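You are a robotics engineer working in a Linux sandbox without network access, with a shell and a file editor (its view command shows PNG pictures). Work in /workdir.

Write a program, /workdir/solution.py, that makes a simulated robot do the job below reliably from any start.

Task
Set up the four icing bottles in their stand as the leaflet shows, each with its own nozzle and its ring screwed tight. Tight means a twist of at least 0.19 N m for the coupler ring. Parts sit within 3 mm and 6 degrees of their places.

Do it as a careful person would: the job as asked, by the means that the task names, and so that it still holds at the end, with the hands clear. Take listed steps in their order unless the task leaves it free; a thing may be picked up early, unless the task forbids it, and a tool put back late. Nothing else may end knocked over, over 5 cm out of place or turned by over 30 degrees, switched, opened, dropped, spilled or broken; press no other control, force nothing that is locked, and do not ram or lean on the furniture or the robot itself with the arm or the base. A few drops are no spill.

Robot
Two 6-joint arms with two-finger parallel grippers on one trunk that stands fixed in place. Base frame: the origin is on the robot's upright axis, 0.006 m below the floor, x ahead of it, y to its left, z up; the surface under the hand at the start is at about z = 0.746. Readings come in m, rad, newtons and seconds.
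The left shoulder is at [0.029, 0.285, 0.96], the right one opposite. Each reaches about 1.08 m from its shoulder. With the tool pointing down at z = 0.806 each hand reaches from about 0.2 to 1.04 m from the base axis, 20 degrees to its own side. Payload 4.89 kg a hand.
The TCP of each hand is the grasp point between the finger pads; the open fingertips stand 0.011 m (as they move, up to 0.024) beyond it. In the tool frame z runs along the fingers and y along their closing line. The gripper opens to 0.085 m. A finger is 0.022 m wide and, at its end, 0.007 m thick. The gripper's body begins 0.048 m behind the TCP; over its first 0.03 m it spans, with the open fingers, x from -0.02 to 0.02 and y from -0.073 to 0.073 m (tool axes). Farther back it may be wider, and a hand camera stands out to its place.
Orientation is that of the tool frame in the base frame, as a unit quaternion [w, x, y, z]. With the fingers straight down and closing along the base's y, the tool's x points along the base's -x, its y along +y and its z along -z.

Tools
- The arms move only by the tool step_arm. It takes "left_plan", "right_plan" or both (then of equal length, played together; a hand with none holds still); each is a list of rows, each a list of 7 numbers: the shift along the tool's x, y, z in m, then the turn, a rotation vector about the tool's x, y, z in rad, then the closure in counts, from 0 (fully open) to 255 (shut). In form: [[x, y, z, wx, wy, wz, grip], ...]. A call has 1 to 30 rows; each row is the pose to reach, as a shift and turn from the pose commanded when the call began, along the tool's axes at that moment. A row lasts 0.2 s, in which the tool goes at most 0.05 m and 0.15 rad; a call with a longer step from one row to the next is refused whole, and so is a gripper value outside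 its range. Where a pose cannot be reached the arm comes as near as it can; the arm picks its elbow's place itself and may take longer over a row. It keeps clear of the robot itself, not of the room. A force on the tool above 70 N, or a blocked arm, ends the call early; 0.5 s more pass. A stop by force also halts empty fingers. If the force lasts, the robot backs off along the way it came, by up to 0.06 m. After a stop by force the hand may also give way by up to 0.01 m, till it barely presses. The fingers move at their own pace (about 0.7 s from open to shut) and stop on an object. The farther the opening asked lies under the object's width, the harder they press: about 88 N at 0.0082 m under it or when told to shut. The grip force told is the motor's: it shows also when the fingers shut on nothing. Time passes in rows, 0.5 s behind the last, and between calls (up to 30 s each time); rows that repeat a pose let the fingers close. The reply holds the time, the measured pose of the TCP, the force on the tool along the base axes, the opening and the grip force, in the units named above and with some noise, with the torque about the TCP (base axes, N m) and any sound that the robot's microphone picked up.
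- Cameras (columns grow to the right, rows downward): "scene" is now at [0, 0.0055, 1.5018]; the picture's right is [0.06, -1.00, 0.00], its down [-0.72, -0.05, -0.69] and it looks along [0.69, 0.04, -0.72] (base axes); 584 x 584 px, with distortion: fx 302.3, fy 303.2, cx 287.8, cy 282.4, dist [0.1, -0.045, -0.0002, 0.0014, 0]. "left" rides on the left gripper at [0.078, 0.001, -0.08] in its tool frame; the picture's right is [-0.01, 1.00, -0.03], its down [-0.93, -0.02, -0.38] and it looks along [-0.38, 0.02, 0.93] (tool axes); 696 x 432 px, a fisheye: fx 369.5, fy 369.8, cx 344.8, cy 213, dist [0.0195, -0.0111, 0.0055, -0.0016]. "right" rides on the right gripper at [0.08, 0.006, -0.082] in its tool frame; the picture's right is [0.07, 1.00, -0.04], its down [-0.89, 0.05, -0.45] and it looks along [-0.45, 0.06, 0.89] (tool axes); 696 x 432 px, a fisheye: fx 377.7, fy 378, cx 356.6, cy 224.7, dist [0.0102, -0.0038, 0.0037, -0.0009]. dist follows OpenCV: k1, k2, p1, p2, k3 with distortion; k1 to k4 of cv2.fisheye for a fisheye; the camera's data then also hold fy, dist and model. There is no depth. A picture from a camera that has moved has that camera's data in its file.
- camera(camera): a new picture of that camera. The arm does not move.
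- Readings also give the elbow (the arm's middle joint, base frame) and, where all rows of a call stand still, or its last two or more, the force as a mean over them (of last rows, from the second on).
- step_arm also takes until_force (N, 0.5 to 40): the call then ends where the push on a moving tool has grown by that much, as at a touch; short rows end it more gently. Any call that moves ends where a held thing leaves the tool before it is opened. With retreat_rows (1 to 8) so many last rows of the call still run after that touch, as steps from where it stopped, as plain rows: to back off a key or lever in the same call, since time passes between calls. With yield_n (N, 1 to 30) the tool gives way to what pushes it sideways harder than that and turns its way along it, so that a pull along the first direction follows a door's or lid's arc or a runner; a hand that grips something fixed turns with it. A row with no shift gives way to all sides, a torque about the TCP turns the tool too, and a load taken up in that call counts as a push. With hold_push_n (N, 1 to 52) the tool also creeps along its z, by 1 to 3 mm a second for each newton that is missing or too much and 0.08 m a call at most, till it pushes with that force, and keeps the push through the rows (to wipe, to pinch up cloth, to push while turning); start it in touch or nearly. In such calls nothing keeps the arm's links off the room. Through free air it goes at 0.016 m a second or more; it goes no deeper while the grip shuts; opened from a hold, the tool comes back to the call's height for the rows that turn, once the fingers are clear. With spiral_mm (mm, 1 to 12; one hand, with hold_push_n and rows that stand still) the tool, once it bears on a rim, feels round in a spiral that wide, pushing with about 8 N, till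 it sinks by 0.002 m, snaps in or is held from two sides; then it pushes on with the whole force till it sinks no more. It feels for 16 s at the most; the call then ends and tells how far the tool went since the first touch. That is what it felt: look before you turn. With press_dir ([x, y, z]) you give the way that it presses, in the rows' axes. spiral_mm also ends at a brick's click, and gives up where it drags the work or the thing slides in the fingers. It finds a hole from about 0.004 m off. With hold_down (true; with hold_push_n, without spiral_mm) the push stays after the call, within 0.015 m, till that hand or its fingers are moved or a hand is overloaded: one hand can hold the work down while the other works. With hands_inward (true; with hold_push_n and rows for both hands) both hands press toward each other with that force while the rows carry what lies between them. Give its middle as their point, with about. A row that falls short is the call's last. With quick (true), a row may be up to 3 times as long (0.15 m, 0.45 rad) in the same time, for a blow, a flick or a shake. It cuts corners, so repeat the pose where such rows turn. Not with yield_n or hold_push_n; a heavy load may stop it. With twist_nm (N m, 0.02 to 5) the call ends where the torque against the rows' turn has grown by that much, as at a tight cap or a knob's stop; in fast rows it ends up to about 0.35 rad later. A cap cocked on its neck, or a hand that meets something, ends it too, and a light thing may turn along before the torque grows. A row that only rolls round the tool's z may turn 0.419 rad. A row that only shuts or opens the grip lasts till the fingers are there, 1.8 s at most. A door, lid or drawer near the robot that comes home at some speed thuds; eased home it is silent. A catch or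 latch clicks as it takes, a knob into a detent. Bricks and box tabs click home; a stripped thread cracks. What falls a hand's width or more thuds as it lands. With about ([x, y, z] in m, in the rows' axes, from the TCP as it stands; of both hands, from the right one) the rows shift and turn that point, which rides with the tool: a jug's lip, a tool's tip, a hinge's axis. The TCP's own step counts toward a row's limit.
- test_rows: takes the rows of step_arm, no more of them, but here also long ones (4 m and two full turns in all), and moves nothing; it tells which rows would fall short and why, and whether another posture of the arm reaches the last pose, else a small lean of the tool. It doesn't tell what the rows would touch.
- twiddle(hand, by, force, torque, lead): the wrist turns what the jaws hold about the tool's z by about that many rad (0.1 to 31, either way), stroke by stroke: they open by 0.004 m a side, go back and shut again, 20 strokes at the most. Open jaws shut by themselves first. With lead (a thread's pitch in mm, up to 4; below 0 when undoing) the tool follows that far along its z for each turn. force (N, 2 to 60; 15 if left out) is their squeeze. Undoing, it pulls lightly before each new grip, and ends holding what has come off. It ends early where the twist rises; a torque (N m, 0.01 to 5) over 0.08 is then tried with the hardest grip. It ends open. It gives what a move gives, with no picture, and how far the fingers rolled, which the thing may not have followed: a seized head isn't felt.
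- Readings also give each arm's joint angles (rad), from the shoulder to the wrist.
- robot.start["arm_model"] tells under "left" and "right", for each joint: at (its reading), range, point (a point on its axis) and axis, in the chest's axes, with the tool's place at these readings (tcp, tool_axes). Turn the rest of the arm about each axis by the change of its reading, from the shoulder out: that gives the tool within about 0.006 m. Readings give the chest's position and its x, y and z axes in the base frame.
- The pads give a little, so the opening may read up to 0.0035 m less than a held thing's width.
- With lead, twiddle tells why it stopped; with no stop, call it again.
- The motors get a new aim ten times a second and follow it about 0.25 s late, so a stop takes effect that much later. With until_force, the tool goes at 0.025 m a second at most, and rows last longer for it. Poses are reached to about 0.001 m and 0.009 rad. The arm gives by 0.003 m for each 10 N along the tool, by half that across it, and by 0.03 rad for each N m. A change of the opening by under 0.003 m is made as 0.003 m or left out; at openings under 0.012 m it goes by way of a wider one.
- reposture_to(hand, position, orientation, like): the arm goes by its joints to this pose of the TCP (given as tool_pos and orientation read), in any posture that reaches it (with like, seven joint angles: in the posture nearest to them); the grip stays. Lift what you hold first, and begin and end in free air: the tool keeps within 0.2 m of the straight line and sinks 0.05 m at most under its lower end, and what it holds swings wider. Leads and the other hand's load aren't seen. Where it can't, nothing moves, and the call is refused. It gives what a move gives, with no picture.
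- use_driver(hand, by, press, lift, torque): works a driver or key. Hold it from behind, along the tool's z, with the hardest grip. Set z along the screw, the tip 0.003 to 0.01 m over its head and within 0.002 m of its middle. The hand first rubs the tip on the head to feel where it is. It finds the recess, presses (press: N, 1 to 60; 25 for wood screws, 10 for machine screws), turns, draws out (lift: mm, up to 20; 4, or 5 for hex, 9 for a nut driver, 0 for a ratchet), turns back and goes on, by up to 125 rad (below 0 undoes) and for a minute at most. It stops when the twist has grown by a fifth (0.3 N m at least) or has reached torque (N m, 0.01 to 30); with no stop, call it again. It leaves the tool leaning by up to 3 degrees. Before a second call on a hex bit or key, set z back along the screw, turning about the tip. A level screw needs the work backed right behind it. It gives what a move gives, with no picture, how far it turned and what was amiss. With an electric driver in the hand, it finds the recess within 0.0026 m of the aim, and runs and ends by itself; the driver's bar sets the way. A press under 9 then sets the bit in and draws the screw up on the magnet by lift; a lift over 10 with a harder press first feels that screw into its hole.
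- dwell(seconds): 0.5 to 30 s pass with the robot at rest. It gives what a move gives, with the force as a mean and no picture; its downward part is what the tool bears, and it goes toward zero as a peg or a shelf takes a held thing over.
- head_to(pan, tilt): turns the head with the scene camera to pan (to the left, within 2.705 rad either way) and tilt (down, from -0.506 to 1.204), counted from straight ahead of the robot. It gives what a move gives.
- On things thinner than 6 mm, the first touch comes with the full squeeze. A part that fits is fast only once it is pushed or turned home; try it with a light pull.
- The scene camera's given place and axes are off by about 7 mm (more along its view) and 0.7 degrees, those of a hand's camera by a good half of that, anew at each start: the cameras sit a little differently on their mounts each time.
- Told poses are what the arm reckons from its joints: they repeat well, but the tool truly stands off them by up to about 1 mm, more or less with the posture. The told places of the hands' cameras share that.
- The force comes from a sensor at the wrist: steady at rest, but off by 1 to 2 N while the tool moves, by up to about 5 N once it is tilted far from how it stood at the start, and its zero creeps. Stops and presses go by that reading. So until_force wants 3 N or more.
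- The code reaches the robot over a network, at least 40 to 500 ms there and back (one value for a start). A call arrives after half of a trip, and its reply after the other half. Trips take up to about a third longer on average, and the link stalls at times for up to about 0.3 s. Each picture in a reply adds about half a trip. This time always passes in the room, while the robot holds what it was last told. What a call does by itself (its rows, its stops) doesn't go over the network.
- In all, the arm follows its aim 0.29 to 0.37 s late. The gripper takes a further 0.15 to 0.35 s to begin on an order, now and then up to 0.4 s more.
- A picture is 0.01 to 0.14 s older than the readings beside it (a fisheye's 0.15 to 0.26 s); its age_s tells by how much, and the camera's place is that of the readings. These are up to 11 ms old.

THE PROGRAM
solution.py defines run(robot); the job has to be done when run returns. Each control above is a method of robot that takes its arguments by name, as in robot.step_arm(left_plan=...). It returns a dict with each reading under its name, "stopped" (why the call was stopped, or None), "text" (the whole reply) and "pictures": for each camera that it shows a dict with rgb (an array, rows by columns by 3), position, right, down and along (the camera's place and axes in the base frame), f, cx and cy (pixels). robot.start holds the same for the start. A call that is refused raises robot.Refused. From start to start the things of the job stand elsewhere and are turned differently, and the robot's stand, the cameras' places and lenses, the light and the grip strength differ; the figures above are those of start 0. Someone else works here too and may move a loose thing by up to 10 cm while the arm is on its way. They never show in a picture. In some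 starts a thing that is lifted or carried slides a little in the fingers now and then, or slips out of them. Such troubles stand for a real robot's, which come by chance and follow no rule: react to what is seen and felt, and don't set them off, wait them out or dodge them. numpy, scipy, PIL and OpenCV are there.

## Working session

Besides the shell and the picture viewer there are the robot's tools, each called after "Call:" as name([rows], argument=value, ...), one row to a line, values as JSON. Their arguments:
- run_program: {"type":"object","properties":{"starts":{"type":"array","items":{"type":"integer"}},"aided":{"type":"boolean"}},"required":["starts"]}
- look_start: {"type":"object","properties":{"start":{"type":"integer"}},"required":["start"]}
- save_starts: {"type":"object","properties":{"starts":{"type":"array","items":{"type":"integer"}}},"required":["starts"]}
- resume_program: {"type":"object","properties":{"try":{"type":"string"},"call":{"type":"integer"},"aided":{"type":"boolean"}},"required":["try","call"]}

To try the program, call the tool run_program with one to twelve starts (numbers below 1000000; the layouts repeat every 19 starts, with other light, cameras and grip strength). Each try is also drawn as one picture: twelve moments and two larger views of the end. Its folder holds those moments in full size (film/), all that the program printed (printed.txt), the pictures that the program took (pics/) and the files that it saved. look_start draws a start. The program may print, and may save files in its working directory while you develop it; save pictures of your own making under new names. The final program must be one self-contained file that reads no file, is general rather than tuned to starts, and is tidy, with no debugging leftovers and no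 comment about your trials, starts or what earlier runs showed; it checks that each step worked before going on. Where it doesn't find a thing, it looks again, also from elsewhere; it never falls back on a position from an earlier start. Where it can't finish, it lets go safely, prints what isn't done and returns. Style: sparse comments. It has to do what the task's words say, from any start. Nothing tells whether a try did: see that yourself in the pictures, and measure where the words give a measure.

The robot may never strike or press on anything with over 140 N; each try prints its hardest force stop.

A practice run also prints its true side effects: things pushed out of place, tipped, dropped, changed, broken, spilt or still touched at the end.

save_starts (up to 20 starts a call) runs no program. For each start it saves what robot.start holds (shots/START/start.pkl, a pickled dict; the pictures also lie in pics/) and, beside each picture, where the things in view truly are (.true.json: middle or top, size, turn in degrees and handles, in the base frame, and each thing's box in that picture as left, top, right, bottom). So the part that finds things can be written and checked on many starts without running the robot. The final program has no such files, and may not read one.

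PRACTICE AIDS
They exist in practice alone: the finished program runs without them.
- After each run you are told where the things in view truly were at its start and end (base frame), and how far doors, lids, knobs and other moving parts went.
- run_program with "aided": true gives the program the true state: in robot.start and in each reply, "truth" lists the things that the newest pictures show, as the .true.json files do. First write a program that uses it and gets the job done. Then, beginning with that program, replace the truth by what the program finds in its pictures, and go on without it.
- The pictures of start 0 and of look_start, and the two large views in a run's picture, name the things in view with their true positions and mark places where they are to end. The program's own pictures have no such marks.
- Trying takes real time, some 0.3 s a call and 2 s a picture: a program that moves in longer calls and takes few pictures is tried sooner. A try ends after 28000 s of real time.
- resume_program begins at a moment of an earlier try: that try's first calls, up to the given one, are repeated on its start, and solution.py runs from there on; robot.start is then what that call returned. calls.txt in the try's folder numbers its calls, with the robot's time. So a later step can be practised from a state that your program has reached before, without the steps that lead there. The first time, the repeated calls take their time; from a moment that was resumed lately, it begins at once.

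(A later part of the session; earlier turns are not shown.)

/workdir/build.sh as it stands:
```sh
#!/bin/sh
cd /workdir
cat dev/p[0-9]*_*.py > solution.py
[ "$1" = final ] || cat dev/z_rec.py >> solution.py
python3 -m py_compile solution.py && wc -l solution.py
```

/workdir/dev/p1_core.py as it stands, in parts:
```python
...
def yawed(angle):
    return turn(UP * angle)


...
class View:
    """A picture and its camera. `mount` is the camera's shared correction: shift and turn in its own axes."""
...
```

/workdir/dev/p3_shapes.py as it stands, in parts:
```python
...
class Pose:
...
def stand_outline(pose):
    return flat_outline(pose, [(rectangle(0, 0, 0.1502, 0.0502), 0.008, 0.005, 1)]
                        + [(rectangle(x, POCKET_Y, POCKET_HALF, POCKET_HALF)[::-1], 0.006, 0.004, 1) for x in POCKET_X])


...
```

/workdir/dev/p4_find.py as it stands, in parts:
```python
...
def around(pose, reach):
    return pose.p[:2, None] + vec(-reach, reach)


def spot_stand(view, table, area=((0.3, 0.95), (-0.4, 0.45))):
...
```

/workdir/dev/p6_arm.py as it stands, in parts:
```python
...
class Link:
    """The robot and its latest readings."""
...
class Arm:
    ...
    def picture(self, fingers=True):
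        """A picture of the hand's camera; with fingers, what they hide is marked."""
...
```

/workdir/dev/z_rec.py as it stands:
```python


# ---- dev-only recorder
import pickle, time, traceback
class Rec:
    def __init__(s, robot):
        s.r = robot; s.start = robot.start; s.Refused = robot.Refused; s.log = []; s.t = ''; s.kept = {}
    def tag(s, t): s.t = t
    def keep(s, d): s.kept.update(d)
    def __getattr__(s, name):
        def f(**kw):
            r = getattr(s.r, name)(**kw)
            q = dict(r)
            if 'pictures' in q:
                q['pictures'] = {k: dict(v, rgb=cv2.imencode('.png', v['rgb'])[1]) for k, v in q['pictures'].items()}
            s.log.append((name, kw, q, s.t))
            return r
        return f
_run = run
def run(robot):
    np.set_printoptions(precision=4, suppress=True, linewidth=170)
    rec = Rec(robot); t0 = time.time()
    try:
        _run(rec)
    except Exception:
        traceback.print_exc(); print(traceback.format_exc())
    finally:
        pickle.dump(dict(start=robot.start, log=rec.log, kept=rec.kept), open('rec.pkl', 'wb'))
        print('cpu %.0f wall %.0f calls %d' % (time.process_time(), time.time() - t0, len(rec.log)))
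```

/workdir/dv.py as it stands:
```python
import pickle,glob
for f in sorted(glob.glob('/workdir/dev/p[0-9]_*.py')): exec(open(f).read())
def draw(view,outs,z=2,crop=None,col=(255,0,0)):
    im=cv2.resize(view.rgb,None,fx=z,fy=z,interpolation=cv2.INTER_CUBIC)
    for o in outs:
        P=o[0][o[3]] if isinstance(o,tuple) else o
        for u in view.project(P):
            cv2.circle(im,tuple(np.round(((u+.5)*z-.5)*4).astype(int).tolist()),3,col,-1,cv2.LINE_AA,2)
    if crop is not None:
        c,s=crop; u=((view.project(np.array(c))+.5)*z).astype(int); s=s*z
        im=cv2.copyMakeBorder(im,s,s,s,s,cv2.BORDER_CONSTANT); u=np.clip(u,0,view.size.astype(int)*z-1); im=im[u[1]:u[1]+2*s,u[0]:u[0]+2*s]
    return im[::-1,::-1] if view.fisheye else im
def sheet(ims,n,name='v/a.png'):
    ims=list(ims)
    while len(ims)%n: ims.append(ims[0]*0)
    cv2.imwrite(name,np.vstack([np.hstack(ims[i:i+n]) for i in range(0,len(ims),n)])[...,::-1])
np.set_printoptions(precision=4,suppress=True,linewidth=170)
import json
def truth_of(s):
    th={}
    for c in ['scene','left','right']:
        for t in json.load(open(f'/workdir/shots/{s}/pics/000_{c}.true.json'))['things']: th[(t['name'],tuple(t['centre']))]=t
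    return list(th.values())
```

Call:
run_program(starts=[38,39,41,43,44,45,46,47,48,49,50,51], aided=true)

```text
start 38: the program ran to its end; ended at 131 s after 54 calls; force stops 0; side effects: none; picture: runs/009_start38/film.png
truly, at the start (base frame, m): bottle stand middle [0.489, -0.035, 0.766], turned -175.0 degrees; blue icing bottle middle [0.58, 0.332, 0.81], turned -76.0 degrees; green icing bottle middle [0.538, 0.391, 0.81], turned -150.0 degrees; pink icing bottle middle [0.729, 0.389, 0.81], turned 75.0 degrees; yellow icing bottle middle [0.749, 0.272, 0.81], turned 98.0 degrees; round icing nozzle middle [0.538, -0.168, 0.767], turned -40.0 degrees; star icing nozzle middle [0.664, -0.171, 0.78], turned 157.0 degrees; petal icing nozzle middle [0.684, -0.246, 0.782], turned 176.0 degrees; drop icing nozzle middle [0.757, -0.36, 0.768], turned -145.0 degrees; coupler ring middle [0.513, -0.213, 0.768], turned -108.0 degrees; coupler ring middle [0.498, -0.349, 0.754], turned -82.0 degrees; coupler ring middle [0.603, -0.371, 0.758], turned -98.0 degrees; coupler ring middle [0.59, -0.301, 0.768], turned 13.0 degrees; bottle pan middle [0.663, 0.345, 0.753], turned -82.0 degrees; nozzle pan middle [0.678, -0.276, 0.757], turned -79.0 degrees
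truly, at the end (base frame, m): bottle stand middle [0.489, -0.035, 0.766], turned -175.0 degrees; blue icing bottle middle [0.58, 0.332, 0.81], turned -76.0 degrees; green icing bottle middle [0.538, 0.391, 0.81], turned -150.0 degrees; pink icing bottle middle [0.729, 0.389, 0.81], turned 75.0 degrees; yellow icing bottle middle [0.749, 0.272, 0.81], turned 98.0 degrees; round icing nozzle middle [0.538, -0.168, 0.767], turned -40.0 degrees; star icing nozzle middle [0.664, -0.171, 0.78], turned 157.0 degrees; petal icing nozzle middle [0.684, -0.246, 0.782], turned 176.0 degrees; drop icing nozzle middle [0.757, -0.36, 0.768], turned -145.0 degrees; coupler ring middle [0.513, -0.213, 0.768], turned -108.0 degrees; coupler ring middle [0.498, -0.349, 0.754], turned -82.0 degrees; coupler ring middle [0.603, -0.371, 0.758], turned -98.0 degrees; coupler ring middle [0.59, -0.301, 0.768], turned 13.0 degrees; nozzle pan middle [0.678, -0.276, 0.757], turned -79.0 degrees; leaflet middle [0.968, -0.022, 0.879], turned -88.0 degrees; bottle pan middle [0.663, 0.345, 0.753], turned -82.0 degrees
left 5 [ 0.4901 -0.0352  0.7859] -175.2735444247117 1.0 [-0.0015  0.0042 -0.0036 -0.0088 -0.0043 -0.0042]
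scene [ 0.0016  0.0026  0.0141 -0.0048  0.0049  0.0009] [[230 230]]
right 5 [ 0.4902 -0.0351  0.7862] -175.0436122533254 0.9956521739130435 [-0.001  -0.0036  0.0016  0.0055  0.0022 -0.0027]
cpu 5 wall 94 calls 54

start 39: the program ran to its end; ended at 109 s after 54 calls; force stops 0; side effects: none; picture: runs/009_start39/film.png
truly, at the start (base frame, m): bottle stand middle [0.673, 0.167, 0.763], turned 139.0 degrees; blue icing bottle middle [0.662, 0.457, 0.807], turned 32.0 degrees; green icing bottle middle [0.477, 0.331, 0.803], turned 119.0 degrees; pink icing bottle middle [0.672, 0.374, 0.807], turned -160.0 degrees; yellow icing bottle middle [0.732, 0.484, 0.807], turned 134.0 degrees; round icing nozzle middle [0.969, -0.18, 0.768], turned 38.0 degrees; star icing nozzle middle [0.962, -0.024, 0.767], turned -12.0 degrees; petal icing nozzle middle [0.88, -0.174, 0.779], turned -170.0 degrees; drop icing nozzle middle [0.881, 0.018, 0.761], turned -111.0 degrees; coupler ring middle [0.794, -0.251, 0.762], turned -91.0 degrees; coupler ring middle [0.762, -0.133, 0.765], turned 92.0 degrees; coupler ring middle [0.715, -0.068, 0.765], turned 30.0 degrees; coupler ring middle [0.625, -0.165, 0.751], turned -3.0 degrees; nozzle pan middle [0.836, -0.139, 0.754], turned -81.0 degrees; bottle pan middle [0.703, 0.468, 0.75], turned -81.0 degrees; leaflet middle [1.031, 0.267, 0.876], turned -78.0 degrees
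truly, at the end (base frame, m): bottle stand middle [0.673, 0.167, 0.763], turned 139.0 degrees; blue icing bottle middle [0.662, 0.457, 0.807], turned 32.0 degrees; green icing bottle middle [0.477, 0.331, 0.803], turned 119.0 degrees; pink icing bottle middle [0.672, 0.374, 0.807], turned -160.0 degrees; yellow icing bottle middle [0.732, 0.484, 0.807], turned 134.0 degrees; round icing nozzle middle [0.969, -0.18, 0.768], turned 38.0 degrees; star icing nozzle middle [0.962, -0.024, 0.767], turned -12.0 degrees; petal icing nozzle middle [0.88, -0.174, 0.779], turned -170.0 degrees; drop icing nozzle middle [0.881, 0.018, 0.761], turned -111.0 degrees; coupler ring middle [0.794, -0.251, 0.762], turned -91.0 degrees; coupler ring middle [0.762, -0.133, 0.765], turned 92.0 degrees; coupler ring middle [0.715, -0.068, 0.765], turned 30.0 degrees; coupler ring middle [0.625, -0.165, 0.751], turned -3.0 degrees; nozzle pan middle [0.836, -0.139, 0.754], turned -81.0 degrees; bottle pan middle [0.703, 0.468, 0.75], turned -81.0 degrees
left 5 [0.6722 0.1673 0.7826] 139.33857021980967 1.0 [-0.0005  0.002  -0.007   0.0051  0.0008  0.0063]
scene [-0.0023  0.0014 -0.0129 -0.0003  0.0017 -0.0045] [[230 230]]
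right 5 [0.6725 0.1668 0.7825] 139.42446674520426 0.9953703703703703 [-0.001  -0.0029 -0.0063  0.0034  0.0061 -0.0031]
cpu 5 wall 86 calls 54

start 41: the program ran to its end; ended at 119 s after 53 calls; force stops 0; side effects: none; picture: runs/009_start41/film.png
truly, at the start (base frame, m): bottle stand middle [0.5, 0.085, 0.768], turned 87.0 degrees; blue icing bottle middle [0.771, 0.483, 0.812], turned -177.0 degrees; green icing bottle middle [0.654, 0.508, 0.812], turned 68.0 degrees; pink icing bottle middle [0.667, 0.393, 0.812], turned 5.0 degrees; yellow icing bottle middle [0.832, 0.423, 0.812], turned 10.0 degrees; round icing nozzle middle [0.699, -0.127, 0.769], turned 46.0 degrees; star icing nozzle middle [0.8, -0.297, 0.761], turned 89.0 degrees; petal icing nozzle middle [0.781, -0.345, 0.761], turned -53.0 degrees; drop icing nozzle middle [0.804, -0.128, 0.758], turned -46.0 degrees; coupler ring middle [0.647, -0.28, 0.77], turned -27.0 degrees; coupler ring middle [0.556, -0.315, 0.76], turned 150.0 degrees; coupler ring middle [0.58, -0.205, 0.77], turned -102.0 degrees; coupler ring middle [0.486, -0.235, 0.756], turned 22.0 degrees; nozzle pan middle [0.687, -0.256, 0.76], turned -100.0 degrees
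truly, at the end (base frame, m): bottle stand middle [0.5, 0.085, 0.768], turned 87.0 degrees; blue icing bottle middle [0.771, 0.483, 0.812], turned -177.0 degrees; green icing bottle middle [0.654, 0.508, 0.812], turned 68.0 degrees; pink icing bottle middle [0.667, 0.393, 0.812], turned 5.0 degrees; yellow icing bottle middle [0.832, 0.423, 0.812], turned 10.0 degrees; round icing nozzle middle [0.699, -0.127, 0.769], turned 46.0 degrees; star icing nozzle middle [0.8, -0.297, 0.761], turned 89.0 degrees; petal icing nozzle middle [0.781, -0.345, 0.761], turned -53.0 degrees; drop icing nozzle middle [0.804, -0.128, 0.758], turned -46.0 degrees; coupler ring middle [0.647, -0.28, 0.77], turned -27.0 degrees; coupler ring middle [0.556, -0.315, 0.76], turned 150.0 degrees; coupler ring middle [0.58, -0.205, 0.77], turned -102.0 degrees; coupler ring middle [0.486, -0.235, 0.756], turned 22.0 degrees; nozzle pan middle [0.687, -0.256, 0.76], turned -100.0 degrees; leaflet middle [1.003, -0.024, 0.881], turned -97.0 degrees; bottle pan middle [0.74, 0.416, 0.755], turned -94.0 degrees
left 5 [0.5006 0.0854 0.7885] 87.30039441449193 0.991304347826087 [-0.0009 -0.0043  0.0021  0.0039  0.0028 -0.0035]
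scene [-0.0006 -0.0056  0.0088  0.0136 -0.0071  0.    ] [[230 230]]
right 5 [0.5    0.0851 0.7883] 87.35799473399771 0.9953051643192489 [-0.0029  0.0006  0.0063  0.0032  0.0048  0.0012]
cpu 5 wall 87 calls 53

start 43: the program ran to its end; ended at 121 s after 53 calls; force stops 0; side effects: none; picture: runs/009_start43/film.png
truly, at the start (base frame, m): bottle stand middle [0.519, 0.07, 0.762], turned -67.0 degrees; blue icing bottle middle [0.567, 0.463, 0.806], turned 152.0 degrees; green icing bottle middle [0.699, 0.379, 0.806], turned -3.0 degrees; pink icing bottle middle [0.641, 0.414, 0.806], turned 48.0 degrees; yellow icing bottle middle [0.538, 0.402, 0.806], turned 154.0 degrees; round icing nozzle middle [0.661, -0.139, 0.777], turned 144.0 degrees; star icing nozzle middle [0.747, -0.145, 0.766], turned 23.0 degrees; petal icing nozzle middle [0.692, -0.19, 0.778], turned 6.0 degrees; drop icing nozzle middle [0.6, -0.165, 0.774], turned 48.0 degrees; coupler ring middle [0.578, -0.359, 0.759], turned 107.0 degrees; coupler ring middle [0.42, -0.223, 0.75], turned 10.0 degrees; coupler ring middle [0.547, -0.292, 0.764], turned 75.0 degrees; coupler ring middle [0.456, -0.322, 0.75], turned -43.0 degrees; nozzle pan middle [0.648, -0.239, 0.754], turned -73.0 degrees; bottle pan middle [0.628, 0.387, 0.749], turned -96.0 degrees; leaflet middle [0.936, 0.066, 0.875], turned -90.0 degrees
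truly, at the end (base frame, m): bottle stand middle [0.519, 0.07, 0.762], turned -67.0 degrees; blue icing bottle middle [0.567, 0.463, 0.806], turned 152.0 degrees; green icing bottle middle [0.699, 0.379, 0.806], turned -3.0 degrees; pink icing bottle middle [0.641, 0.414, 0.806], turned 48.0 degrees; yellow icing bottle middle [0.538, 0.402, 0.806], turned 154.0 degrees; round icing nozzle middle [0.661, -0.139, 0.777], turned 144.0 degrees; star icing nozzle middle [0.747, -0.145, 0.766], turned 23.0 degrees; petal icing nozzle middle [0.692, -0.19, 0.778], turned 6.0 degrees; drop icing nozzle middle [0.6, -0.165, 0.774], turned 48.0 degrees; coupler ring middle [0.578, -0.359, 0.759], turned 107.0 degrees; coupler ring middle [0.42, -0.223, 0.75], turned 10.0 degrees; coupler ring middle [0.547, -0.292, 0.764], turned 75.0 degrees; coupler ring middle [0.456, -0.322, 0.75], turned -43.0 degrees; nozzle pan middle [0.648, -0.239, 0.754], turned -73.0 degrees; leaflet middle [0.936, 0.066, 0.875], turned -90.0 degrees; bottle pan middle [0.628, 0.387, 0.749], turned -96.0 degrees
left 5 [0.5184 0.0702 0.7815] -67.19498676513393 1.0 [-0.0034  0.0001 -0.001  -0.0012 -0.0029  0.0051]
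scene [-0.0027 -0.0004  0.0011 -0.0076 -0.0056  0.0051] [[230 230]]
right 5 [0.5187 0.0703 0.7819] -67.26345910578324 1.0 [-0.0036  0.0026  0.0021  0.0018 -0.0057  0.0052]
cpu 5 wall 88 calls 53

start 44: the program ran to its end; ended at 117 s after 54 calls; force stops 0; side effects: none; picture: runs/009_start44/film.png
truly, at the start (base frame, m): bottle stand middle [0.634, -0.04, 0.751], turned -54.0 degrees; blue icing bottle middle [0.627, 0.369, 0.795], turned 162.0 degrees; green icing bottle middle [0.829, 0.206, 0.795], turned 156.0 degrees; pink icing bottle middle [0.842, 0.28, 0.795], turned 68.0 degrees; yellow icing bottle middle [0.512, 0.208, 0.791], turned 60.0 degrees; round icing nozzle middle [0.772, -0.343, 0.766], turned -31.0 degrees; star icing nozzle middle [0.718, -0.317, 0.765], turned -61.0 degrees; petal icing nozzle middle [0.777, -0.412, 0.757], turned -112.0 degrees; drop icing nozzle middle [0.735, -0.445, 0.763], turned 103.0 degrees; coupler ring middle [0.482, -0.269, 0.739], turned 142.0 degrees; coupler ring middle [0.533, -0.453, 0.748], turned 71.0 degrees; coupler ring middle [0.588, -0.425, 0.753], turned -142.0 degrees; coupler ring middle [0.591, -0.324, 0.753], turned 127.0 degrees; nozzle pan middle [0.673, -0.382, 0.742], turned -100.0 degrees; bottle pan middle [0.73, 0.286, 0.738], turned -96.0 degrees
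truly, at the end (base frame, m): bottle stand middle [0.634, -0.04, 0.751], turned -54.0 degrees; blue icing bottle middle [0.627, 0.369, 0.795], turned 162.0 degrees; green icing bottle middle [0.829, 0.206, 0.795], turned 156.0 degrees; pink icing bottle middle [0.842, 0.28, 0.795], turned 68.0 degrees; yellow icing bottle middle [0.512, 0.208, 0.791], turned 60.0 degrees; round icing nozzle middle [0.772, -0.343, 0.766], turned -31.0 degrees; star icing nozzle middle [0.718, -0.317, 0.765], turned -61.0 degrees; petal icing nozzle middle [0.777, -0.412, 0.757], turned -112.0 degrees; drop icing nozzle middle [0.735, -0.445, 0.763], turned 103.0 degrees; coupler ring middle [0.482, -0.269, 0.739], turned 142.0 degrees; coupler ring middle [0.533, -0.453, 0.748], turned 71.0 degrees; coupler ring middle [0.588, -0.425, 0.753], turned -142.0 degrees; coupler ring middle [0.591, -0.324, 0.753], turned 127.0 degrees; nozzle pan middle [0.673, -0.382, 0.742], turned -100.0 degrees; bottle pan middle [0.73, 0.286, 0.738], turned -96.0 degrees
left 5 [ 0.6345 -0.0397  0.7707] -54.33187237479486 1.0 [ 0.0013  0.0034  0.0044 -0.0017  0.0065 -0.0011]
scene [-0.0005  0.0001  0.0027 -0.0052  0.0073 -0.0038] [[230 230]]
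right 5 [ 0.6343 -0.0399  0.7702] -54.364964624940825 1.0 [ 0.0009 -0.0043 -0.002  -0.0026  0.0003  0.0015]
cpu 5 wall 85 calls 54

start 45: the program ran to its end; ended at 122 s after 53 calls; force stops 0; side effects: none; picture: runs/009_start45/film.png
truly, at the start (base frame, m): bottle stand middle [0.619, 0.081, 0.761], turned 8.0 degrees; blue icing bottle middle [0.848, 0.3, 0.805], turned -102.0 degrees; green icing bottle middle [0.577, 0.485, 0.801], turned -8.0 degrees; pink icing bottle middle [0.738, 0.375, 0.805], turned -139.0 degrees; yellow icing bottle middle [0.438, 0.329, 0.801], turned 66.0 degrees; round icing nozzle middle [0.679, -0.15, 0.776], turned -151.0 degrees; star icing nozzle middle [0.8, -0.201, 0.765], turned 99.0 degrees; petal icing nozzle middle [0.761, -0.112, 0.75], turned 167.0 degrees; drop icing nozzle middle [0.663, -0.347, 0.763], turned 96.0 degrees; coupler ring middle [0.476, -0.118, 0.749], turned 138.0 degrees; coupler ring middle [0.477, -0.212, 0.749], turned -100.0 degrees; coupler ring middle [0.553, -0.189, 0.763], turned 87.0 degrees; coupler ring middle [0.536, -0.315, 0.761], turned -176.0 degrees; nozzle pan middle [0.661, -0.261, 0.752], turned -96.0 degrees; bottle pan middle [0.756, 0.389, 0.748], turned -100.0 degrees
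truly, at the end (base frame, m): bottle stand middle [0.619, 0.081, 0.761], turned 8.0 degrees; blue icing bottle middle [0.848, 0.3, 0.805], turned -102.0 degrees; green icing bottle middle [0.577, 0.485, 0.801], turned -8.0 degrees; pink icing bottle middle [0.738, 0.375, 0.805], turned -139.0 degrees; yellow icing bottle middle [0.438, 0.329, 0.801], turned 66.0 degrees; round icing nozzle middle [0.679, -0.15, 0.776], turned -151.0 degrees; star icing nozzle middle [0.8, -0.201, 0.765], turned 99.0 degrees; petal icing nozzle middle [0.761, -0.112, 0.75], turned 167.0 degrees; drop icing nozzle middle [0.663, -0.347, 0.763], turned 96.0 degrees; coupler ring middle [0.476, -0.118, 0.749], turned 138.0 degrees; coupler ring middle [0.477, -0.212, 0.749], turned -100.0 degrees; coupler ring middle [0.553, -0.189, 0.763], turned 87.0 degrees; coupler ring middle [0.536, -0.315, 0.761], turned -176.0 degrees; nozzle pan middle [0.661, -0.261, 0.752], turned -96.0 degrees; leaflet middle [0.978, -0.016, 0.874], turned -97.0 degrees; bottle pan middle [0.756, 0.389, 0.748], turned -100.0 degrees
left 5 [0.6195 0.0812 0.7813] 8.427542388064188 1.0 [-0.0004  0.0012  0.0001 -0.0027 -0.0014  0.0018]
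scene [ 0.0013  0.0023 -0.0015 -0.0011  0.0035  0.0018] [[230 230]]
right 5 [0.6191 0.0816 0.7811] 8.064101749870781 0.9950248756218906 [ 0.0047 -0.0024  0.0096 -0.0014  0.0037  0.0071]
cpu 5 wall 93 calls 53

start 46: the program ran to its end; ended at 120 s after 52 calls; force stops 0; side effects: none; picture: runs/009_start46/film.png
truly, at the start (base frame, m): bottle stand middle [0.575, 0.07, 0.768], turned -69.0 degrees; blue icing bottle middle [0.813, 0.369, 0.812], turned 164.0 degrees; green icing bottle middle [0.485, 0.282, 0.808], turned -74.0 degrees; pink icing bottle middle [0.677, 0.364, 0.812], turned -16.0 degrees; yellow icing bottle middle [0.593, 0.408, 0.812], turned -130.0 degrees; round icing nozzle middle [0.812, -0.091, 0.769], turned 99.0 degrees; star icing nozzle middle [0.805, -0.32, 0.767], turned -166.0 degrees; petal icing nozzle middle [0.739, -0.11, 0.77], turned 176.0 degrees; drop icing nozzle middle [0.807, -0.258, 0.78], turned 5.0 degrees; coupler ring middle [0.711, -0.315, 0.77], turned -85.0 degrees; coupler ring middle [0.598, -0.295, 0.756], turned 175.0 degrees; coupler ring middle [0.621, -0.223, 0.77], turned -97.0 degrees; coupler ring middle [0.672, -0.175, 0.77], turned -112.0 degrees; bottle pan middle [0.678, 0.409, 0.755], turned -79.0 degrees; nozzle pan middle [0.778, -0.249, 0.76], turned -77.0 degrees
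truly, at the end (base frame, m): bottle stand middle [0.575, 0.07, 0.768], turned -69.0 degrees; blue icing bottle middle [0.813, 0.369, 0.812], turned 164.0 degrees; green icing bottle middle [0.485, 0.282, 0.808], turned -74.0 degrees; pink icing bottle middle [0.677, 0.364, 0.812], turned -16.0 degrees; yellow icing bottle middle [0.593, 0.408, 0.812], turned -130.0 degrees; round icing nozzle middle [0.812, -0.091, 0.769], turned 99.0 degrees; star icing nozzle middle [0.805, -0.32, 0.767], turned -166.0 degrees; petal icing nozzle middle [0.739, -0.11, 0.77], turned 176.0 degrees; drop icing nozzle middle [0.807, -0.258, 0.78], turned 5.0 degrees; coupler ring middle [0.711, -0.315, 0.77], turned -85.0 degrees; coupler ring middle [0.598, -0.295, 0.756], turned 175.0 degrees; coupler ring middle [0.621, -0.223, 0.77], turned -97.0 degrees; coupler ring middle [0.672, -0.175, 0.77], turned -112.0 degrees; nozzle pan middle [0.778, -0.249, 0.76], turned -77.0 degrees; bottle pan middle [0.678, 0.409, 0.755], turned -79.0 degrees
left 5 [0.5753 0.0704 0.7881] -69.04051142170736 1.0 [-0.0032 -0.0026  0.0048 -0.0025  0.0007  0.0089]
scene [-0.0006  0.0008 -0.0039 -0.0145  0.0045  0.0102] [[230 230]]
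right 5 [0.5744 0.0704 0.7875] -69.00187137074602 0.9954337899543378 [ 0.0027  0.0033 -0.0046  0.0043  0.0034  0.0032]
cpu 5 wall 88 calls 52

start 47: the program ran to its end; ended at 118 s after 54 calls; force stops 0; side effects: none; picture: runs/009_start47/film.png
truly, at the start (base frame, m): bottle stand middle [0.626, -0.101, 0.763], turned 32.0 degrees; blue icing bottle middle [0.759, 0.32, 0.807], turned -22.0 degrees; green icing bottle middle [0.607, 0.352, 0.807], turned -176.0 degrees; pink icing bottle middle [0.866, 0.267, 0.807], turned -171.0 degrees; yellow icing bottle middle [0.523, 0.221, 0.803], turned 148.0 degrees; round icing nozzle middle [0.706, -0.508, 0.768], turned -32.0 degrees; star icing nozzle middle [0.72, -0.396, 0.777], turned -154.0 degrees; petal icing nozzle middle [0.75, -0.433, 0.756], turned 80.0 degrees; drop icing nozzle middle [0.726, -0.27, 0.753], turned -134.0 degrees; coupler ring middle [0.597, -0.37, 0.765], turned -80.0 degrees; coupler ring middle [0.457, -0.297, 0.751], turned -26.0 degrees; coupler ring middle [0.5, -0.478, 0.755], turned -23.0 degrees; coupler ring middle [0.485, -0.39, 0.765], turned 37.0 degrees; bottle pan middle [0.728, 0.285, 0.75], turned -84.0 degrees; nozzle pan middle [0.631, -0.401, 0.754], turned -97.0 degrees
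truly, at the end (base frame, m): bottle stand middle [0.626, -0.101, 0.763], turned 32.0 degrees; blue icing bottle middle [0.759, 0.32, 0.807], turned -22.0 degrees; green icing bottle middle [0.607, 0.352, 0.807], turned -176.0 degrees; pink icing bottle middle [0.866, 0.267, 0.807], turned -171.0 degrees; yellow icing bottle middle [0.523, 0.221, 0.803], turned 148.0 degrees; round icing nozzle middle [0.706, -0.508, 0.768], turned -32.0 degrees; star icing nozzle middle [0.72, -0.396, 0.777], turned -154.0 degrees; petal icing nozzle middle [0.75, -0.433, 0.756], turned 80.0 degrees; drop icing nozzle middle [0.726, -0.27, 0.753], turned -134.0 degrees; coupler ring middle [0.597, -0.37, 0.765], turned -80.0 degrees; coupler ring middle [0.457, -0.297, 0.751], turned -26.0 degrees; coupler ring middle [0.5, -0.478, 0.755], turned -23.0 degrees; coupler ring middle [0.485, -0.39, 0.765], turned 37.0 degrees; nozzle pan middle [0.631, -0.401, 0.754], turned -97.0 degrees; leaflet middle [0.948, -0.134, 0.876], turned -99.0 degrees; bottle pan middle [0.728, 0.285, 0.75], turned -84.0 degrees
left 5 [ 0.626  -0.1005  0.7834] 31.571499387161207 1.0 [-0.0021 -0.0024 -0.0049 -0.0068 -0.0045  0.0024]
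scene [ 0.0029  0.0002 -0.0001 -0.0036 -0.0008 -0.0111] [[230 230]]
right 5 [ 0.6262 -0.1005  0.7833] 31.731380047735417 1.0 [ 0.0002 -0.0026 -0.0016 -0.0061 -0.0013 -0.0018]
cpu 5 wall 90 calls 54

start 48: the program ran to its end; ended at 131 s after 55 calls; force stops 0; side effects: none; picture: runs/009_start48/film.png
truly, at the start (base frame, m): bottle stand middle [0.687, 0.107, 0.769], turned -9.0 degrees; blue icing bottle middle [0.689, 0.407, 0.813], turned -68.0 degrees; green icing bottle middle [0.871, 0.499, 0.813], turned -67.0 degrees; pink icing bottle middle [0.715, 0.463, 0.813], turned -121.0 degrees; yellow icing bottle middle [0.543, 0.298, 0.809], turned 78.0 degrees; round icing nozzle middle [0.896, -0.144, 0.784], turned 156.0 degrees; star icing nozzle middle [0.842, -0.224, 0.783], turned -35.0 degrees; petal icing nozzle middle [0.795, -0.335, 0.768], turned -176.0 degrees; drop icing nozzle middle [0.925, -0.188, 0.771], turned 157.0 degrees; coupler ring middle [0.725, -0.24, 0.771], turned -13.0 degrees; coupler ring middle [0.694, -0.14, 0.771], turned -88.0 degrees; coupler ring middle [0.655, -0.229, 0.771], turned -115.0 degrees; coupler ring middle [0.732, -0.312, 0.761], turned 131.0 degrees; nozzle pan middle [0.81, -0.237, 0.761], turned -93.0 degrees
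truly, at the end (base frame, m): bottle stand middle [0.687, 0.107, 0.769], turned -9.0 degrees; blue icing bottle middle [0.689, 0.407, 0.813], turned -68.0 degrees; green icing bottle middle [0.871, 0.499, 0.813], turned -67.0 degrees; pink icing bottle middle [0.715, 0.463, 0.813], turned -121.0 degrees; yellow icing bottle middle [0.543, 0.298, 0.809], turned 78.0 degrees; round icing nozzle middle [0.896, -0.144, 0.784], turned 156.0 degrees; star icing nozzle middle [0.842, -0.224, 0.783], turned -35.0 degrees; petal icing nozzle middle [0.795, -0.335, 0.768], turned -176.0 degrees; drop icing nozzle middle [0.925, -0.188, 0.771], turned 157.0 degrees; coupler ring middle [0.725, -0.24, 0.771], turned -13.0 degrees; coupler ring middle [0.694, -0.14, 0.771], turned -88.0 degrees; coupler ring middle [0.655, -0.229, 0.771], turned -115.0 degrees; coupler ring middle [0.732, -0.312, 0.761], turned 131.0 degrees; nozzle pan middle [0.81, -0.237, 0.761], turned -93.0 degrees; sprinkles jar middle [0.829, -0.633, 0.784], turned -123.0 degrees; label feeder middle [0.977, -0.715, 0.787], turned -44.0 degrees
left 5 [0.6865 0.1078 0.7896] -8.421265652451384 0.9902912621359223 [ 0.006   0.0027  0.0023 -0.0065 -0.0006 -0.0014]
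scene [-0.0013  0.0007  0.0014 -0.0007  0.0006  0.0047] [[230 230]]
right 5 [0.6863 0.1077 0.7895] -8.532692017870355 0.9778761061946902 [-0.0005 -0.0008  0.0068  0.003  -0.0007  0.0059]
cpu 5 wall 96 calls 55

start 49: the program ran to its end; ended at 124 s after 52 calls; force stops 0; side effects: none; picture: runs/009_start49/film.png
truly, at the start (base frame, m): bottle stand middle [0.594, -0.031, 0.755], turned 143.0 degrees; blue icing bottle middle [0.736, 0.192, 0.799], turned 105.0 degrees; green icing bottle middle [0.669, 0.256, 0.799], turned -141.0 degrees; pink icing bottle middle [0.534, 0.214, 0.799], turned 55.0 degrees; yellow icing bottle middle [0.611, 0.289, 0.799], turned -138.0 degrees; round icing nozzle middle [0.793, -0.232, 0.756], turned -71.0 degrees; star icing nozzle middle [0.67, -0.266, 0.769], turned -163.0 degrees; petal icing nozzle middle [0.782, -0.467, 0.748], turned 5.0 degrees; drop icing nozzle middle [0.832, -0.421, 0.749], turned -91.0 degrees; coupler ring middle [0.497, -0.272, 0.743], turned -143.0 degrees; coupler ring middle [0.601, -0.433, 0.753], turned -145.0 degrees; coupler ring middle [0.591, -0.261, 0.757], turned 34.0 degrees; coupler ring middle [0.509, -0.405, 0.743], turned -7.0 degrees; nozzle pan middle [0.704, -0.37, 0.747], turned -96.0 degrees; bottle pan middle [0.651, 0.22, 0.742], turned -95.0 degrees
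truly, at the end (base frame, m): bottle stand middle [0.594, -0.031, 0.755], turned 143.0 degrees; blue icing bottle middle [0.736, 0.192, 0.799], turned 105.0 degrees; green icing bottle middle [0.669, 0.256, 0.799], turned -141.0 degrees; pink icing bottle middle [0.534, 0.214, 0.799], turned 55.0 degrees; yellow icing bottle middle [0.611, 0.289, 0.799], turned -138.0 degrees; round icing nozzle middle [0.793, -0.232, 0.756], turned -71.0 degrees; star icing nozzle middle [0.67, -0.266, 0.769], turned -163.0 degrees; petal icing nozzle middle [0.782, -0.467, 0.748], turned 5.0 degrees; drop icing nozzle middle [0.832, -0.421, 0.749], turned -91.0 degrees; coupler ring middle [0.497, -0.272, 0.743], turned -143.0 degrees; coupler ring middle [0.601, -0.433, 0.753], turned -145.0 degrees; coupler ring middle [0.591, -0.261, 0.757], turned 34.0 degrees; coupler ring middle [0.509, -0.405, 0.743], turned -7.0 degrees; nozzle pan middle [0.704, -0.37, 0.747], turned -96.0 degrees; bottle pan middle [0.651, 0.22, 0.742], turned -95.0 degrees; leaflet middle [1.006, -0.023, 0.868], turned -89.0 degrees
left 5 [ 0.5943 -0.0311  0.7753] 143.36676096737182 1.0 [ 0.0023 -0.0009  0.0088  0.0061 -0.0086 -0.0026]
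scene [-0.0009 -0.0024  0.008   0.0043  0.0052  0.0045] [[230 230]]
right 5 [ 0.5953 -0.032   0.7748] 143.39493247270804 1.0 [ 0.0009 -0.0002 -0.0039  0.0013 -0.0042 -0.0014]
cpu 5 wall 89 calls 52

start 50: the program ran to its end; ended at 132 s after 54 calls; force stops 0; side effects: none; picture: runs/009_start50/film.png
truly, at the start (base frame, m): bottle stand middle [0.651, 0.037, 0.767], turned 23.0 degrees; blue icing bottle middle [0.864, 0.298, 0.811], turned -3.0 degrees; green icing bottle middle [0.812, 0.417, 0.811], turned 114.0 degrees; pink icing bottle middle [0.698, 0.357, 0.811], turned 149.0 degrees; yellow icing bottle middle [0.531, 0.398, 0.807], turned -179.0 degrees; round icing nozzle middle [0.879, -0.19, 0.772], turned -122.0 degrees; star icing nozzle middle [0.759, -0.165, 0.781], turned -176.0 degrees; petal icing nozzle middle [0.641, -0.166, 0.783], turned -139.0 degrees; drop icing nozzle middle [0.824, -0.268, 0.779], turned -82.0 degrees; coupler ring middle [0.686, -0.359, 0.759], turned -116.0 degrees; coupler ring middle [0.626, -0.34, 0.759], turned 172.0 degrees; coupler ring middle [0.558, -0.263, 0.755], turned -110.0 degrees; coupler ring middle [0.538, -0.325, 0.755], turned 88.0 degrees; bottle pan middle [0.766, 0.333, 0.754], turned -74.0 degrees; nozzle pan middle [0.745, -0.27, 0.758], turned -95.0 degrees
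truly, at the end (base frame, m): bottle stand middle [0.651, 0.037, 0.767], turned 23.0 degrees; blue icing bottle middle [0.864, 0.298, 0.811], turned -3.0 degrees; green icing bottle middle [0.812, 0.417, 0.811], turned 114.0 degrees; pink icing bottle middle [0.698, 0.357, 0.811], turned 149.0 degrees; yellow icing bottle middle [0.531, 0.398, 0.807], turned -179.0 degrees; round icing nozzle middle [0.879, -0.19, 0.772], turned -122.0 degrees; star icing nozzle middle [0.759, -0.165, 0.781], turned -176.0 degrees; petal icing nozzle middle [0.641, -0.166, 0.783], turned -139.0 degrees; drop icing nozzle middle [0.824, -0.268, 0.779], turned -82.0 degrees; coupler ring middle [0.686, -0.359, 0.759], turned -116.0 degrees; coupler ring middle [0.626, -0.34, 0.759], turned 172.0 degrees; coupler ring middle [0.558, -0.263, 0.755], turned -110.0 degrees; coupler ring middle [0.538, -0.325, 0.755], turned 88.0 degrees; nozzle pan middle [0.745, -0.27, 0.758], turned -95.0 degrees; leaflet middle [1.032, 0.01, 0.879], turned -90.0 degrees; bottle pan middle [0.766, 0.333, 0.754], turned -74.0 degrees
left 5 [0.5867 0.0094 0.7867] 23.369274180596598 0.6739130434782609 [ 0.0046 -0.0024 -0.0005  0.0012  0.0042 -0.0026]
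scene [-0.0016 -0.0007  0.0022  0.0001 -0.011  -0.0023] [[183 230]]
right 5 [0.586  0.0095 0.7868] 22.88230859950203 0.6798245614035088 [-0.0036 -0.0026  0.0131 -0.0011  0.0015  0.0013]
cpu 5 wall 90 calls 54

start 51: the program ran to its end; ended at 110 s after 51 calls; force stops 0; side effects: none; picture: runs/009_start51/film.png
truly, at the start (base frame, m): bottle stand middle [0.558, 0.072, 0.76], turned 2.0 degrees; blue icing bottle middle [0.685, 0.267, 0.804], turned -66.0 degrees; green icing bottle middle [0.616, 0.405, 0.804], turned -57.0 degrees; pink icing bottle middle [0.769, 0.358, 0.804], turned -113.0 degrees; yellow icing bottle middle [0.615, 0.269, 0.804], turned -56.0 degrees; round icing nozzle middle [0.782, -0.376, 0.752], turned 173.0 degrees; star icing nozzle middle [0.733, -0.236, 0.774], turned -116.0 degrees; petal icing nozzle middle [0.843, -0.335, 0.766], turned -74.0 degrees; drop icing nozzle middle [0.823, -0.181, 0.754], turned 103.0 degrees; coupler ring middle [0.619, -0.224, 0.762], turned 88.0 degrees; coupler ring middle [0.522, -0.334, 0.748], turned -43.0 degrees; coupler ring middle [0.567, -0.228, 0.762], turned 91.0 degrees; coupler ring middle [0.621, -0.392, 0.752], turned 172.0 degrees; nozzle pan middle [0.713, -0.295, 0.752], turned -82.0 degrees; bottle pan middle [0.671, 0.352, 0.747], turned -89.0 degrees
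truly, at the end (base frame, m): bottle stand middle [0.558, 0.072, 0.76], turned 2.0 degrees; blue icing bottle middle [0.685, 0.267, 0.804], turned -66.0 degrees; green icing bottle middle [0.616, 0.405, 0.804], turned -57.0 degrees; pink icing bottle middle [0.769, 0.358, 0.804], turned -113.0 degrees; yellow icing bottle middle [0.615, 0.269, 0.804], turned -56.0 degrees; round icing nozzle middle [0.782, -0.376, 0.752], turned 173.0 degrees; star icing nozzle middle [0.733, -0.236, 0.774], turned -116.0 degrees; petal icing nozzle middle [0.843, -0.335, 0.766], turned -74.0 degrees; drop icing nozzle middle [0.823, -0.181, 0.754], turned 103.0 degrees; coupler ring middle [0.619, -0.224, 0.762], turned 88.0 degrees; coupler ring middle [0.522, -0.334, 0.748], turned -43.0 degrees; coupler ring middle [0.567, -0.228, 0.762], turned 91.0 degrees; coupler ring middle [0.621, -0.392, 0.752], turned 172.0 degrees; nozzle pan middle [0.713, -0.295, 0.752], turned -82.0 degrees; bottle pan middle [0.671, 0.352, 0.747], turned -89.0 degrees; leaflet middle [0.989, 0.005, 0.873], turned -88.0 degrees
left 5 [0.559  0.0717 0.7807] 2.058930610153711 1.0 [-0.0041 -0.0005 -0.0002  0.004  -0.007  -0.0037]
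scene [0.0014 0.0001 0.0012 0.0033 0.0058 0.0007] [[230 230]]
right 5 [0.5584 0.0721 0.7808] 1.820791755527941 0.9796954314720813 [-0.0054  0.0017 -0.0031 -0.0018 -0.0042 -0.0028]
cpu 5 wall 83 calls 51
```

```bash
du -sh /workdir/runs/*
```

```text
1.3M	/workdir/runs/002_start1
18M	/workdir/runs/003_start0
65M	/workdir/runs/005_start0
21M	/workdir/runs/006_start0
6.4M	/workdir/runs/007_start0
27M	/workdir/runs/008_start2
26M	/workdir/runs/008_start4
27M	/workdir/runs/009_start38
28M	/workdir/runs/009_start39
25M	/workdir/runs/009_start41
27M	/workdir/runs/009_start43
28M	/workdir/runs/009_start44
27M	/workdir/runs/009_start45
27M	/workdir/runs/009_start46
30M	/workdir/runs/009_start47
26M	/workdir/runs/009_start48
26M	/workdir/runs/009_start49
26M	/workdir/runs/009_start50
24M	/workdir/runs/009_start51
```

```bash
cd /workdir
cat >> dv.py <<'E'
def load_rec(d):
    if isinstance(d,int): d=sorted(glob.glob(f'/workdir/runs/*_start{d}'))[-1]
    R=pickle.load(open(d+'/rec.pkl','rb')); R['dir']=d
    return R
def rec_view(R,i,mount=None):
    name,kw,q,tag=R['log'][i]; c=kw['camera']; p=dict(q['pictures'][c]); p['rgb']=cv2.imdecode(p['rgb'],-1)
    class Rb: start=R['start']
    link=Link(Rb)
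    for n2,k2,q2,t2 in R['log'][:i]: link.state.update({k:v for k,v in q2.items() if k!='pictures'})
    if c=='scene': return View(p,R['kept'].get('scene_mount',np.zeros(6)))
    link.call=lambda *a,**k: dict(pictures={c:p})
    st=link.state; link.state=dict(R['start']); arm=Arm(link,c); link.state=st
    arm.mount=R['kept']['mounts'][c].copy() if mount is None else mount
    v=arm.picture(); v.truth=q.get('truth'); return v
def rec_views(R,tag,mount=None): return [rec_view(R,i,mount) for i,l in enumerate(R['log']) if l[0]=='camera' and l[3]==tag]
def rec_truth(R):
    th={}
    for l in R['log']:
        for t in l[2].get('truth',[]) or []: th[(t['name'],tuple(np.round(t['centre'],2)) if 'ring' in t['name'] else 0)]=t
    return list(th.values())
E
cat > t4.py <<'E'
from dv import *
R=load_rec(50)
V=rec_views(R,'calL',np.zeros(6))
st=Pose([0.651,0.037,0.787],yawed(np.radians(23)))
for v in V:
    p=spot_stand(v,0.742,around(st,.15)); print(p and (p.p,np.degrees(p.yaw)))
sheet([draw(v,[stand_outline(st)],1) for v in V],3)
print(rec_truth(R)[5])
E
python3 t4.py
```

```text
(array([0.5921, 0.002 , 0.782 ]), np.float64(24.000000000000004))
(array([0.653 , 0.0423, 0.782 ]), np.float64(24.000000000000004))
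(array([0.6437, 0.0337, 0.782 ]), np.float64(24.000000000000004))
(array([0.6384, 0.0358, 0.782 ]), np.float64(24.000000000000004))
(array([0.6441, 0.0427, 0.782 ]), np.float64(24.000000000000004))
{'name': 'round icing nozzle', 'centre': [0.879, -0.19, 0.772], 'size': [0.026, 0.026, 0.042], 'yaw': -122.0, 'tilt': 0, 'foot_top_z': [0.751, 0.793]}
```

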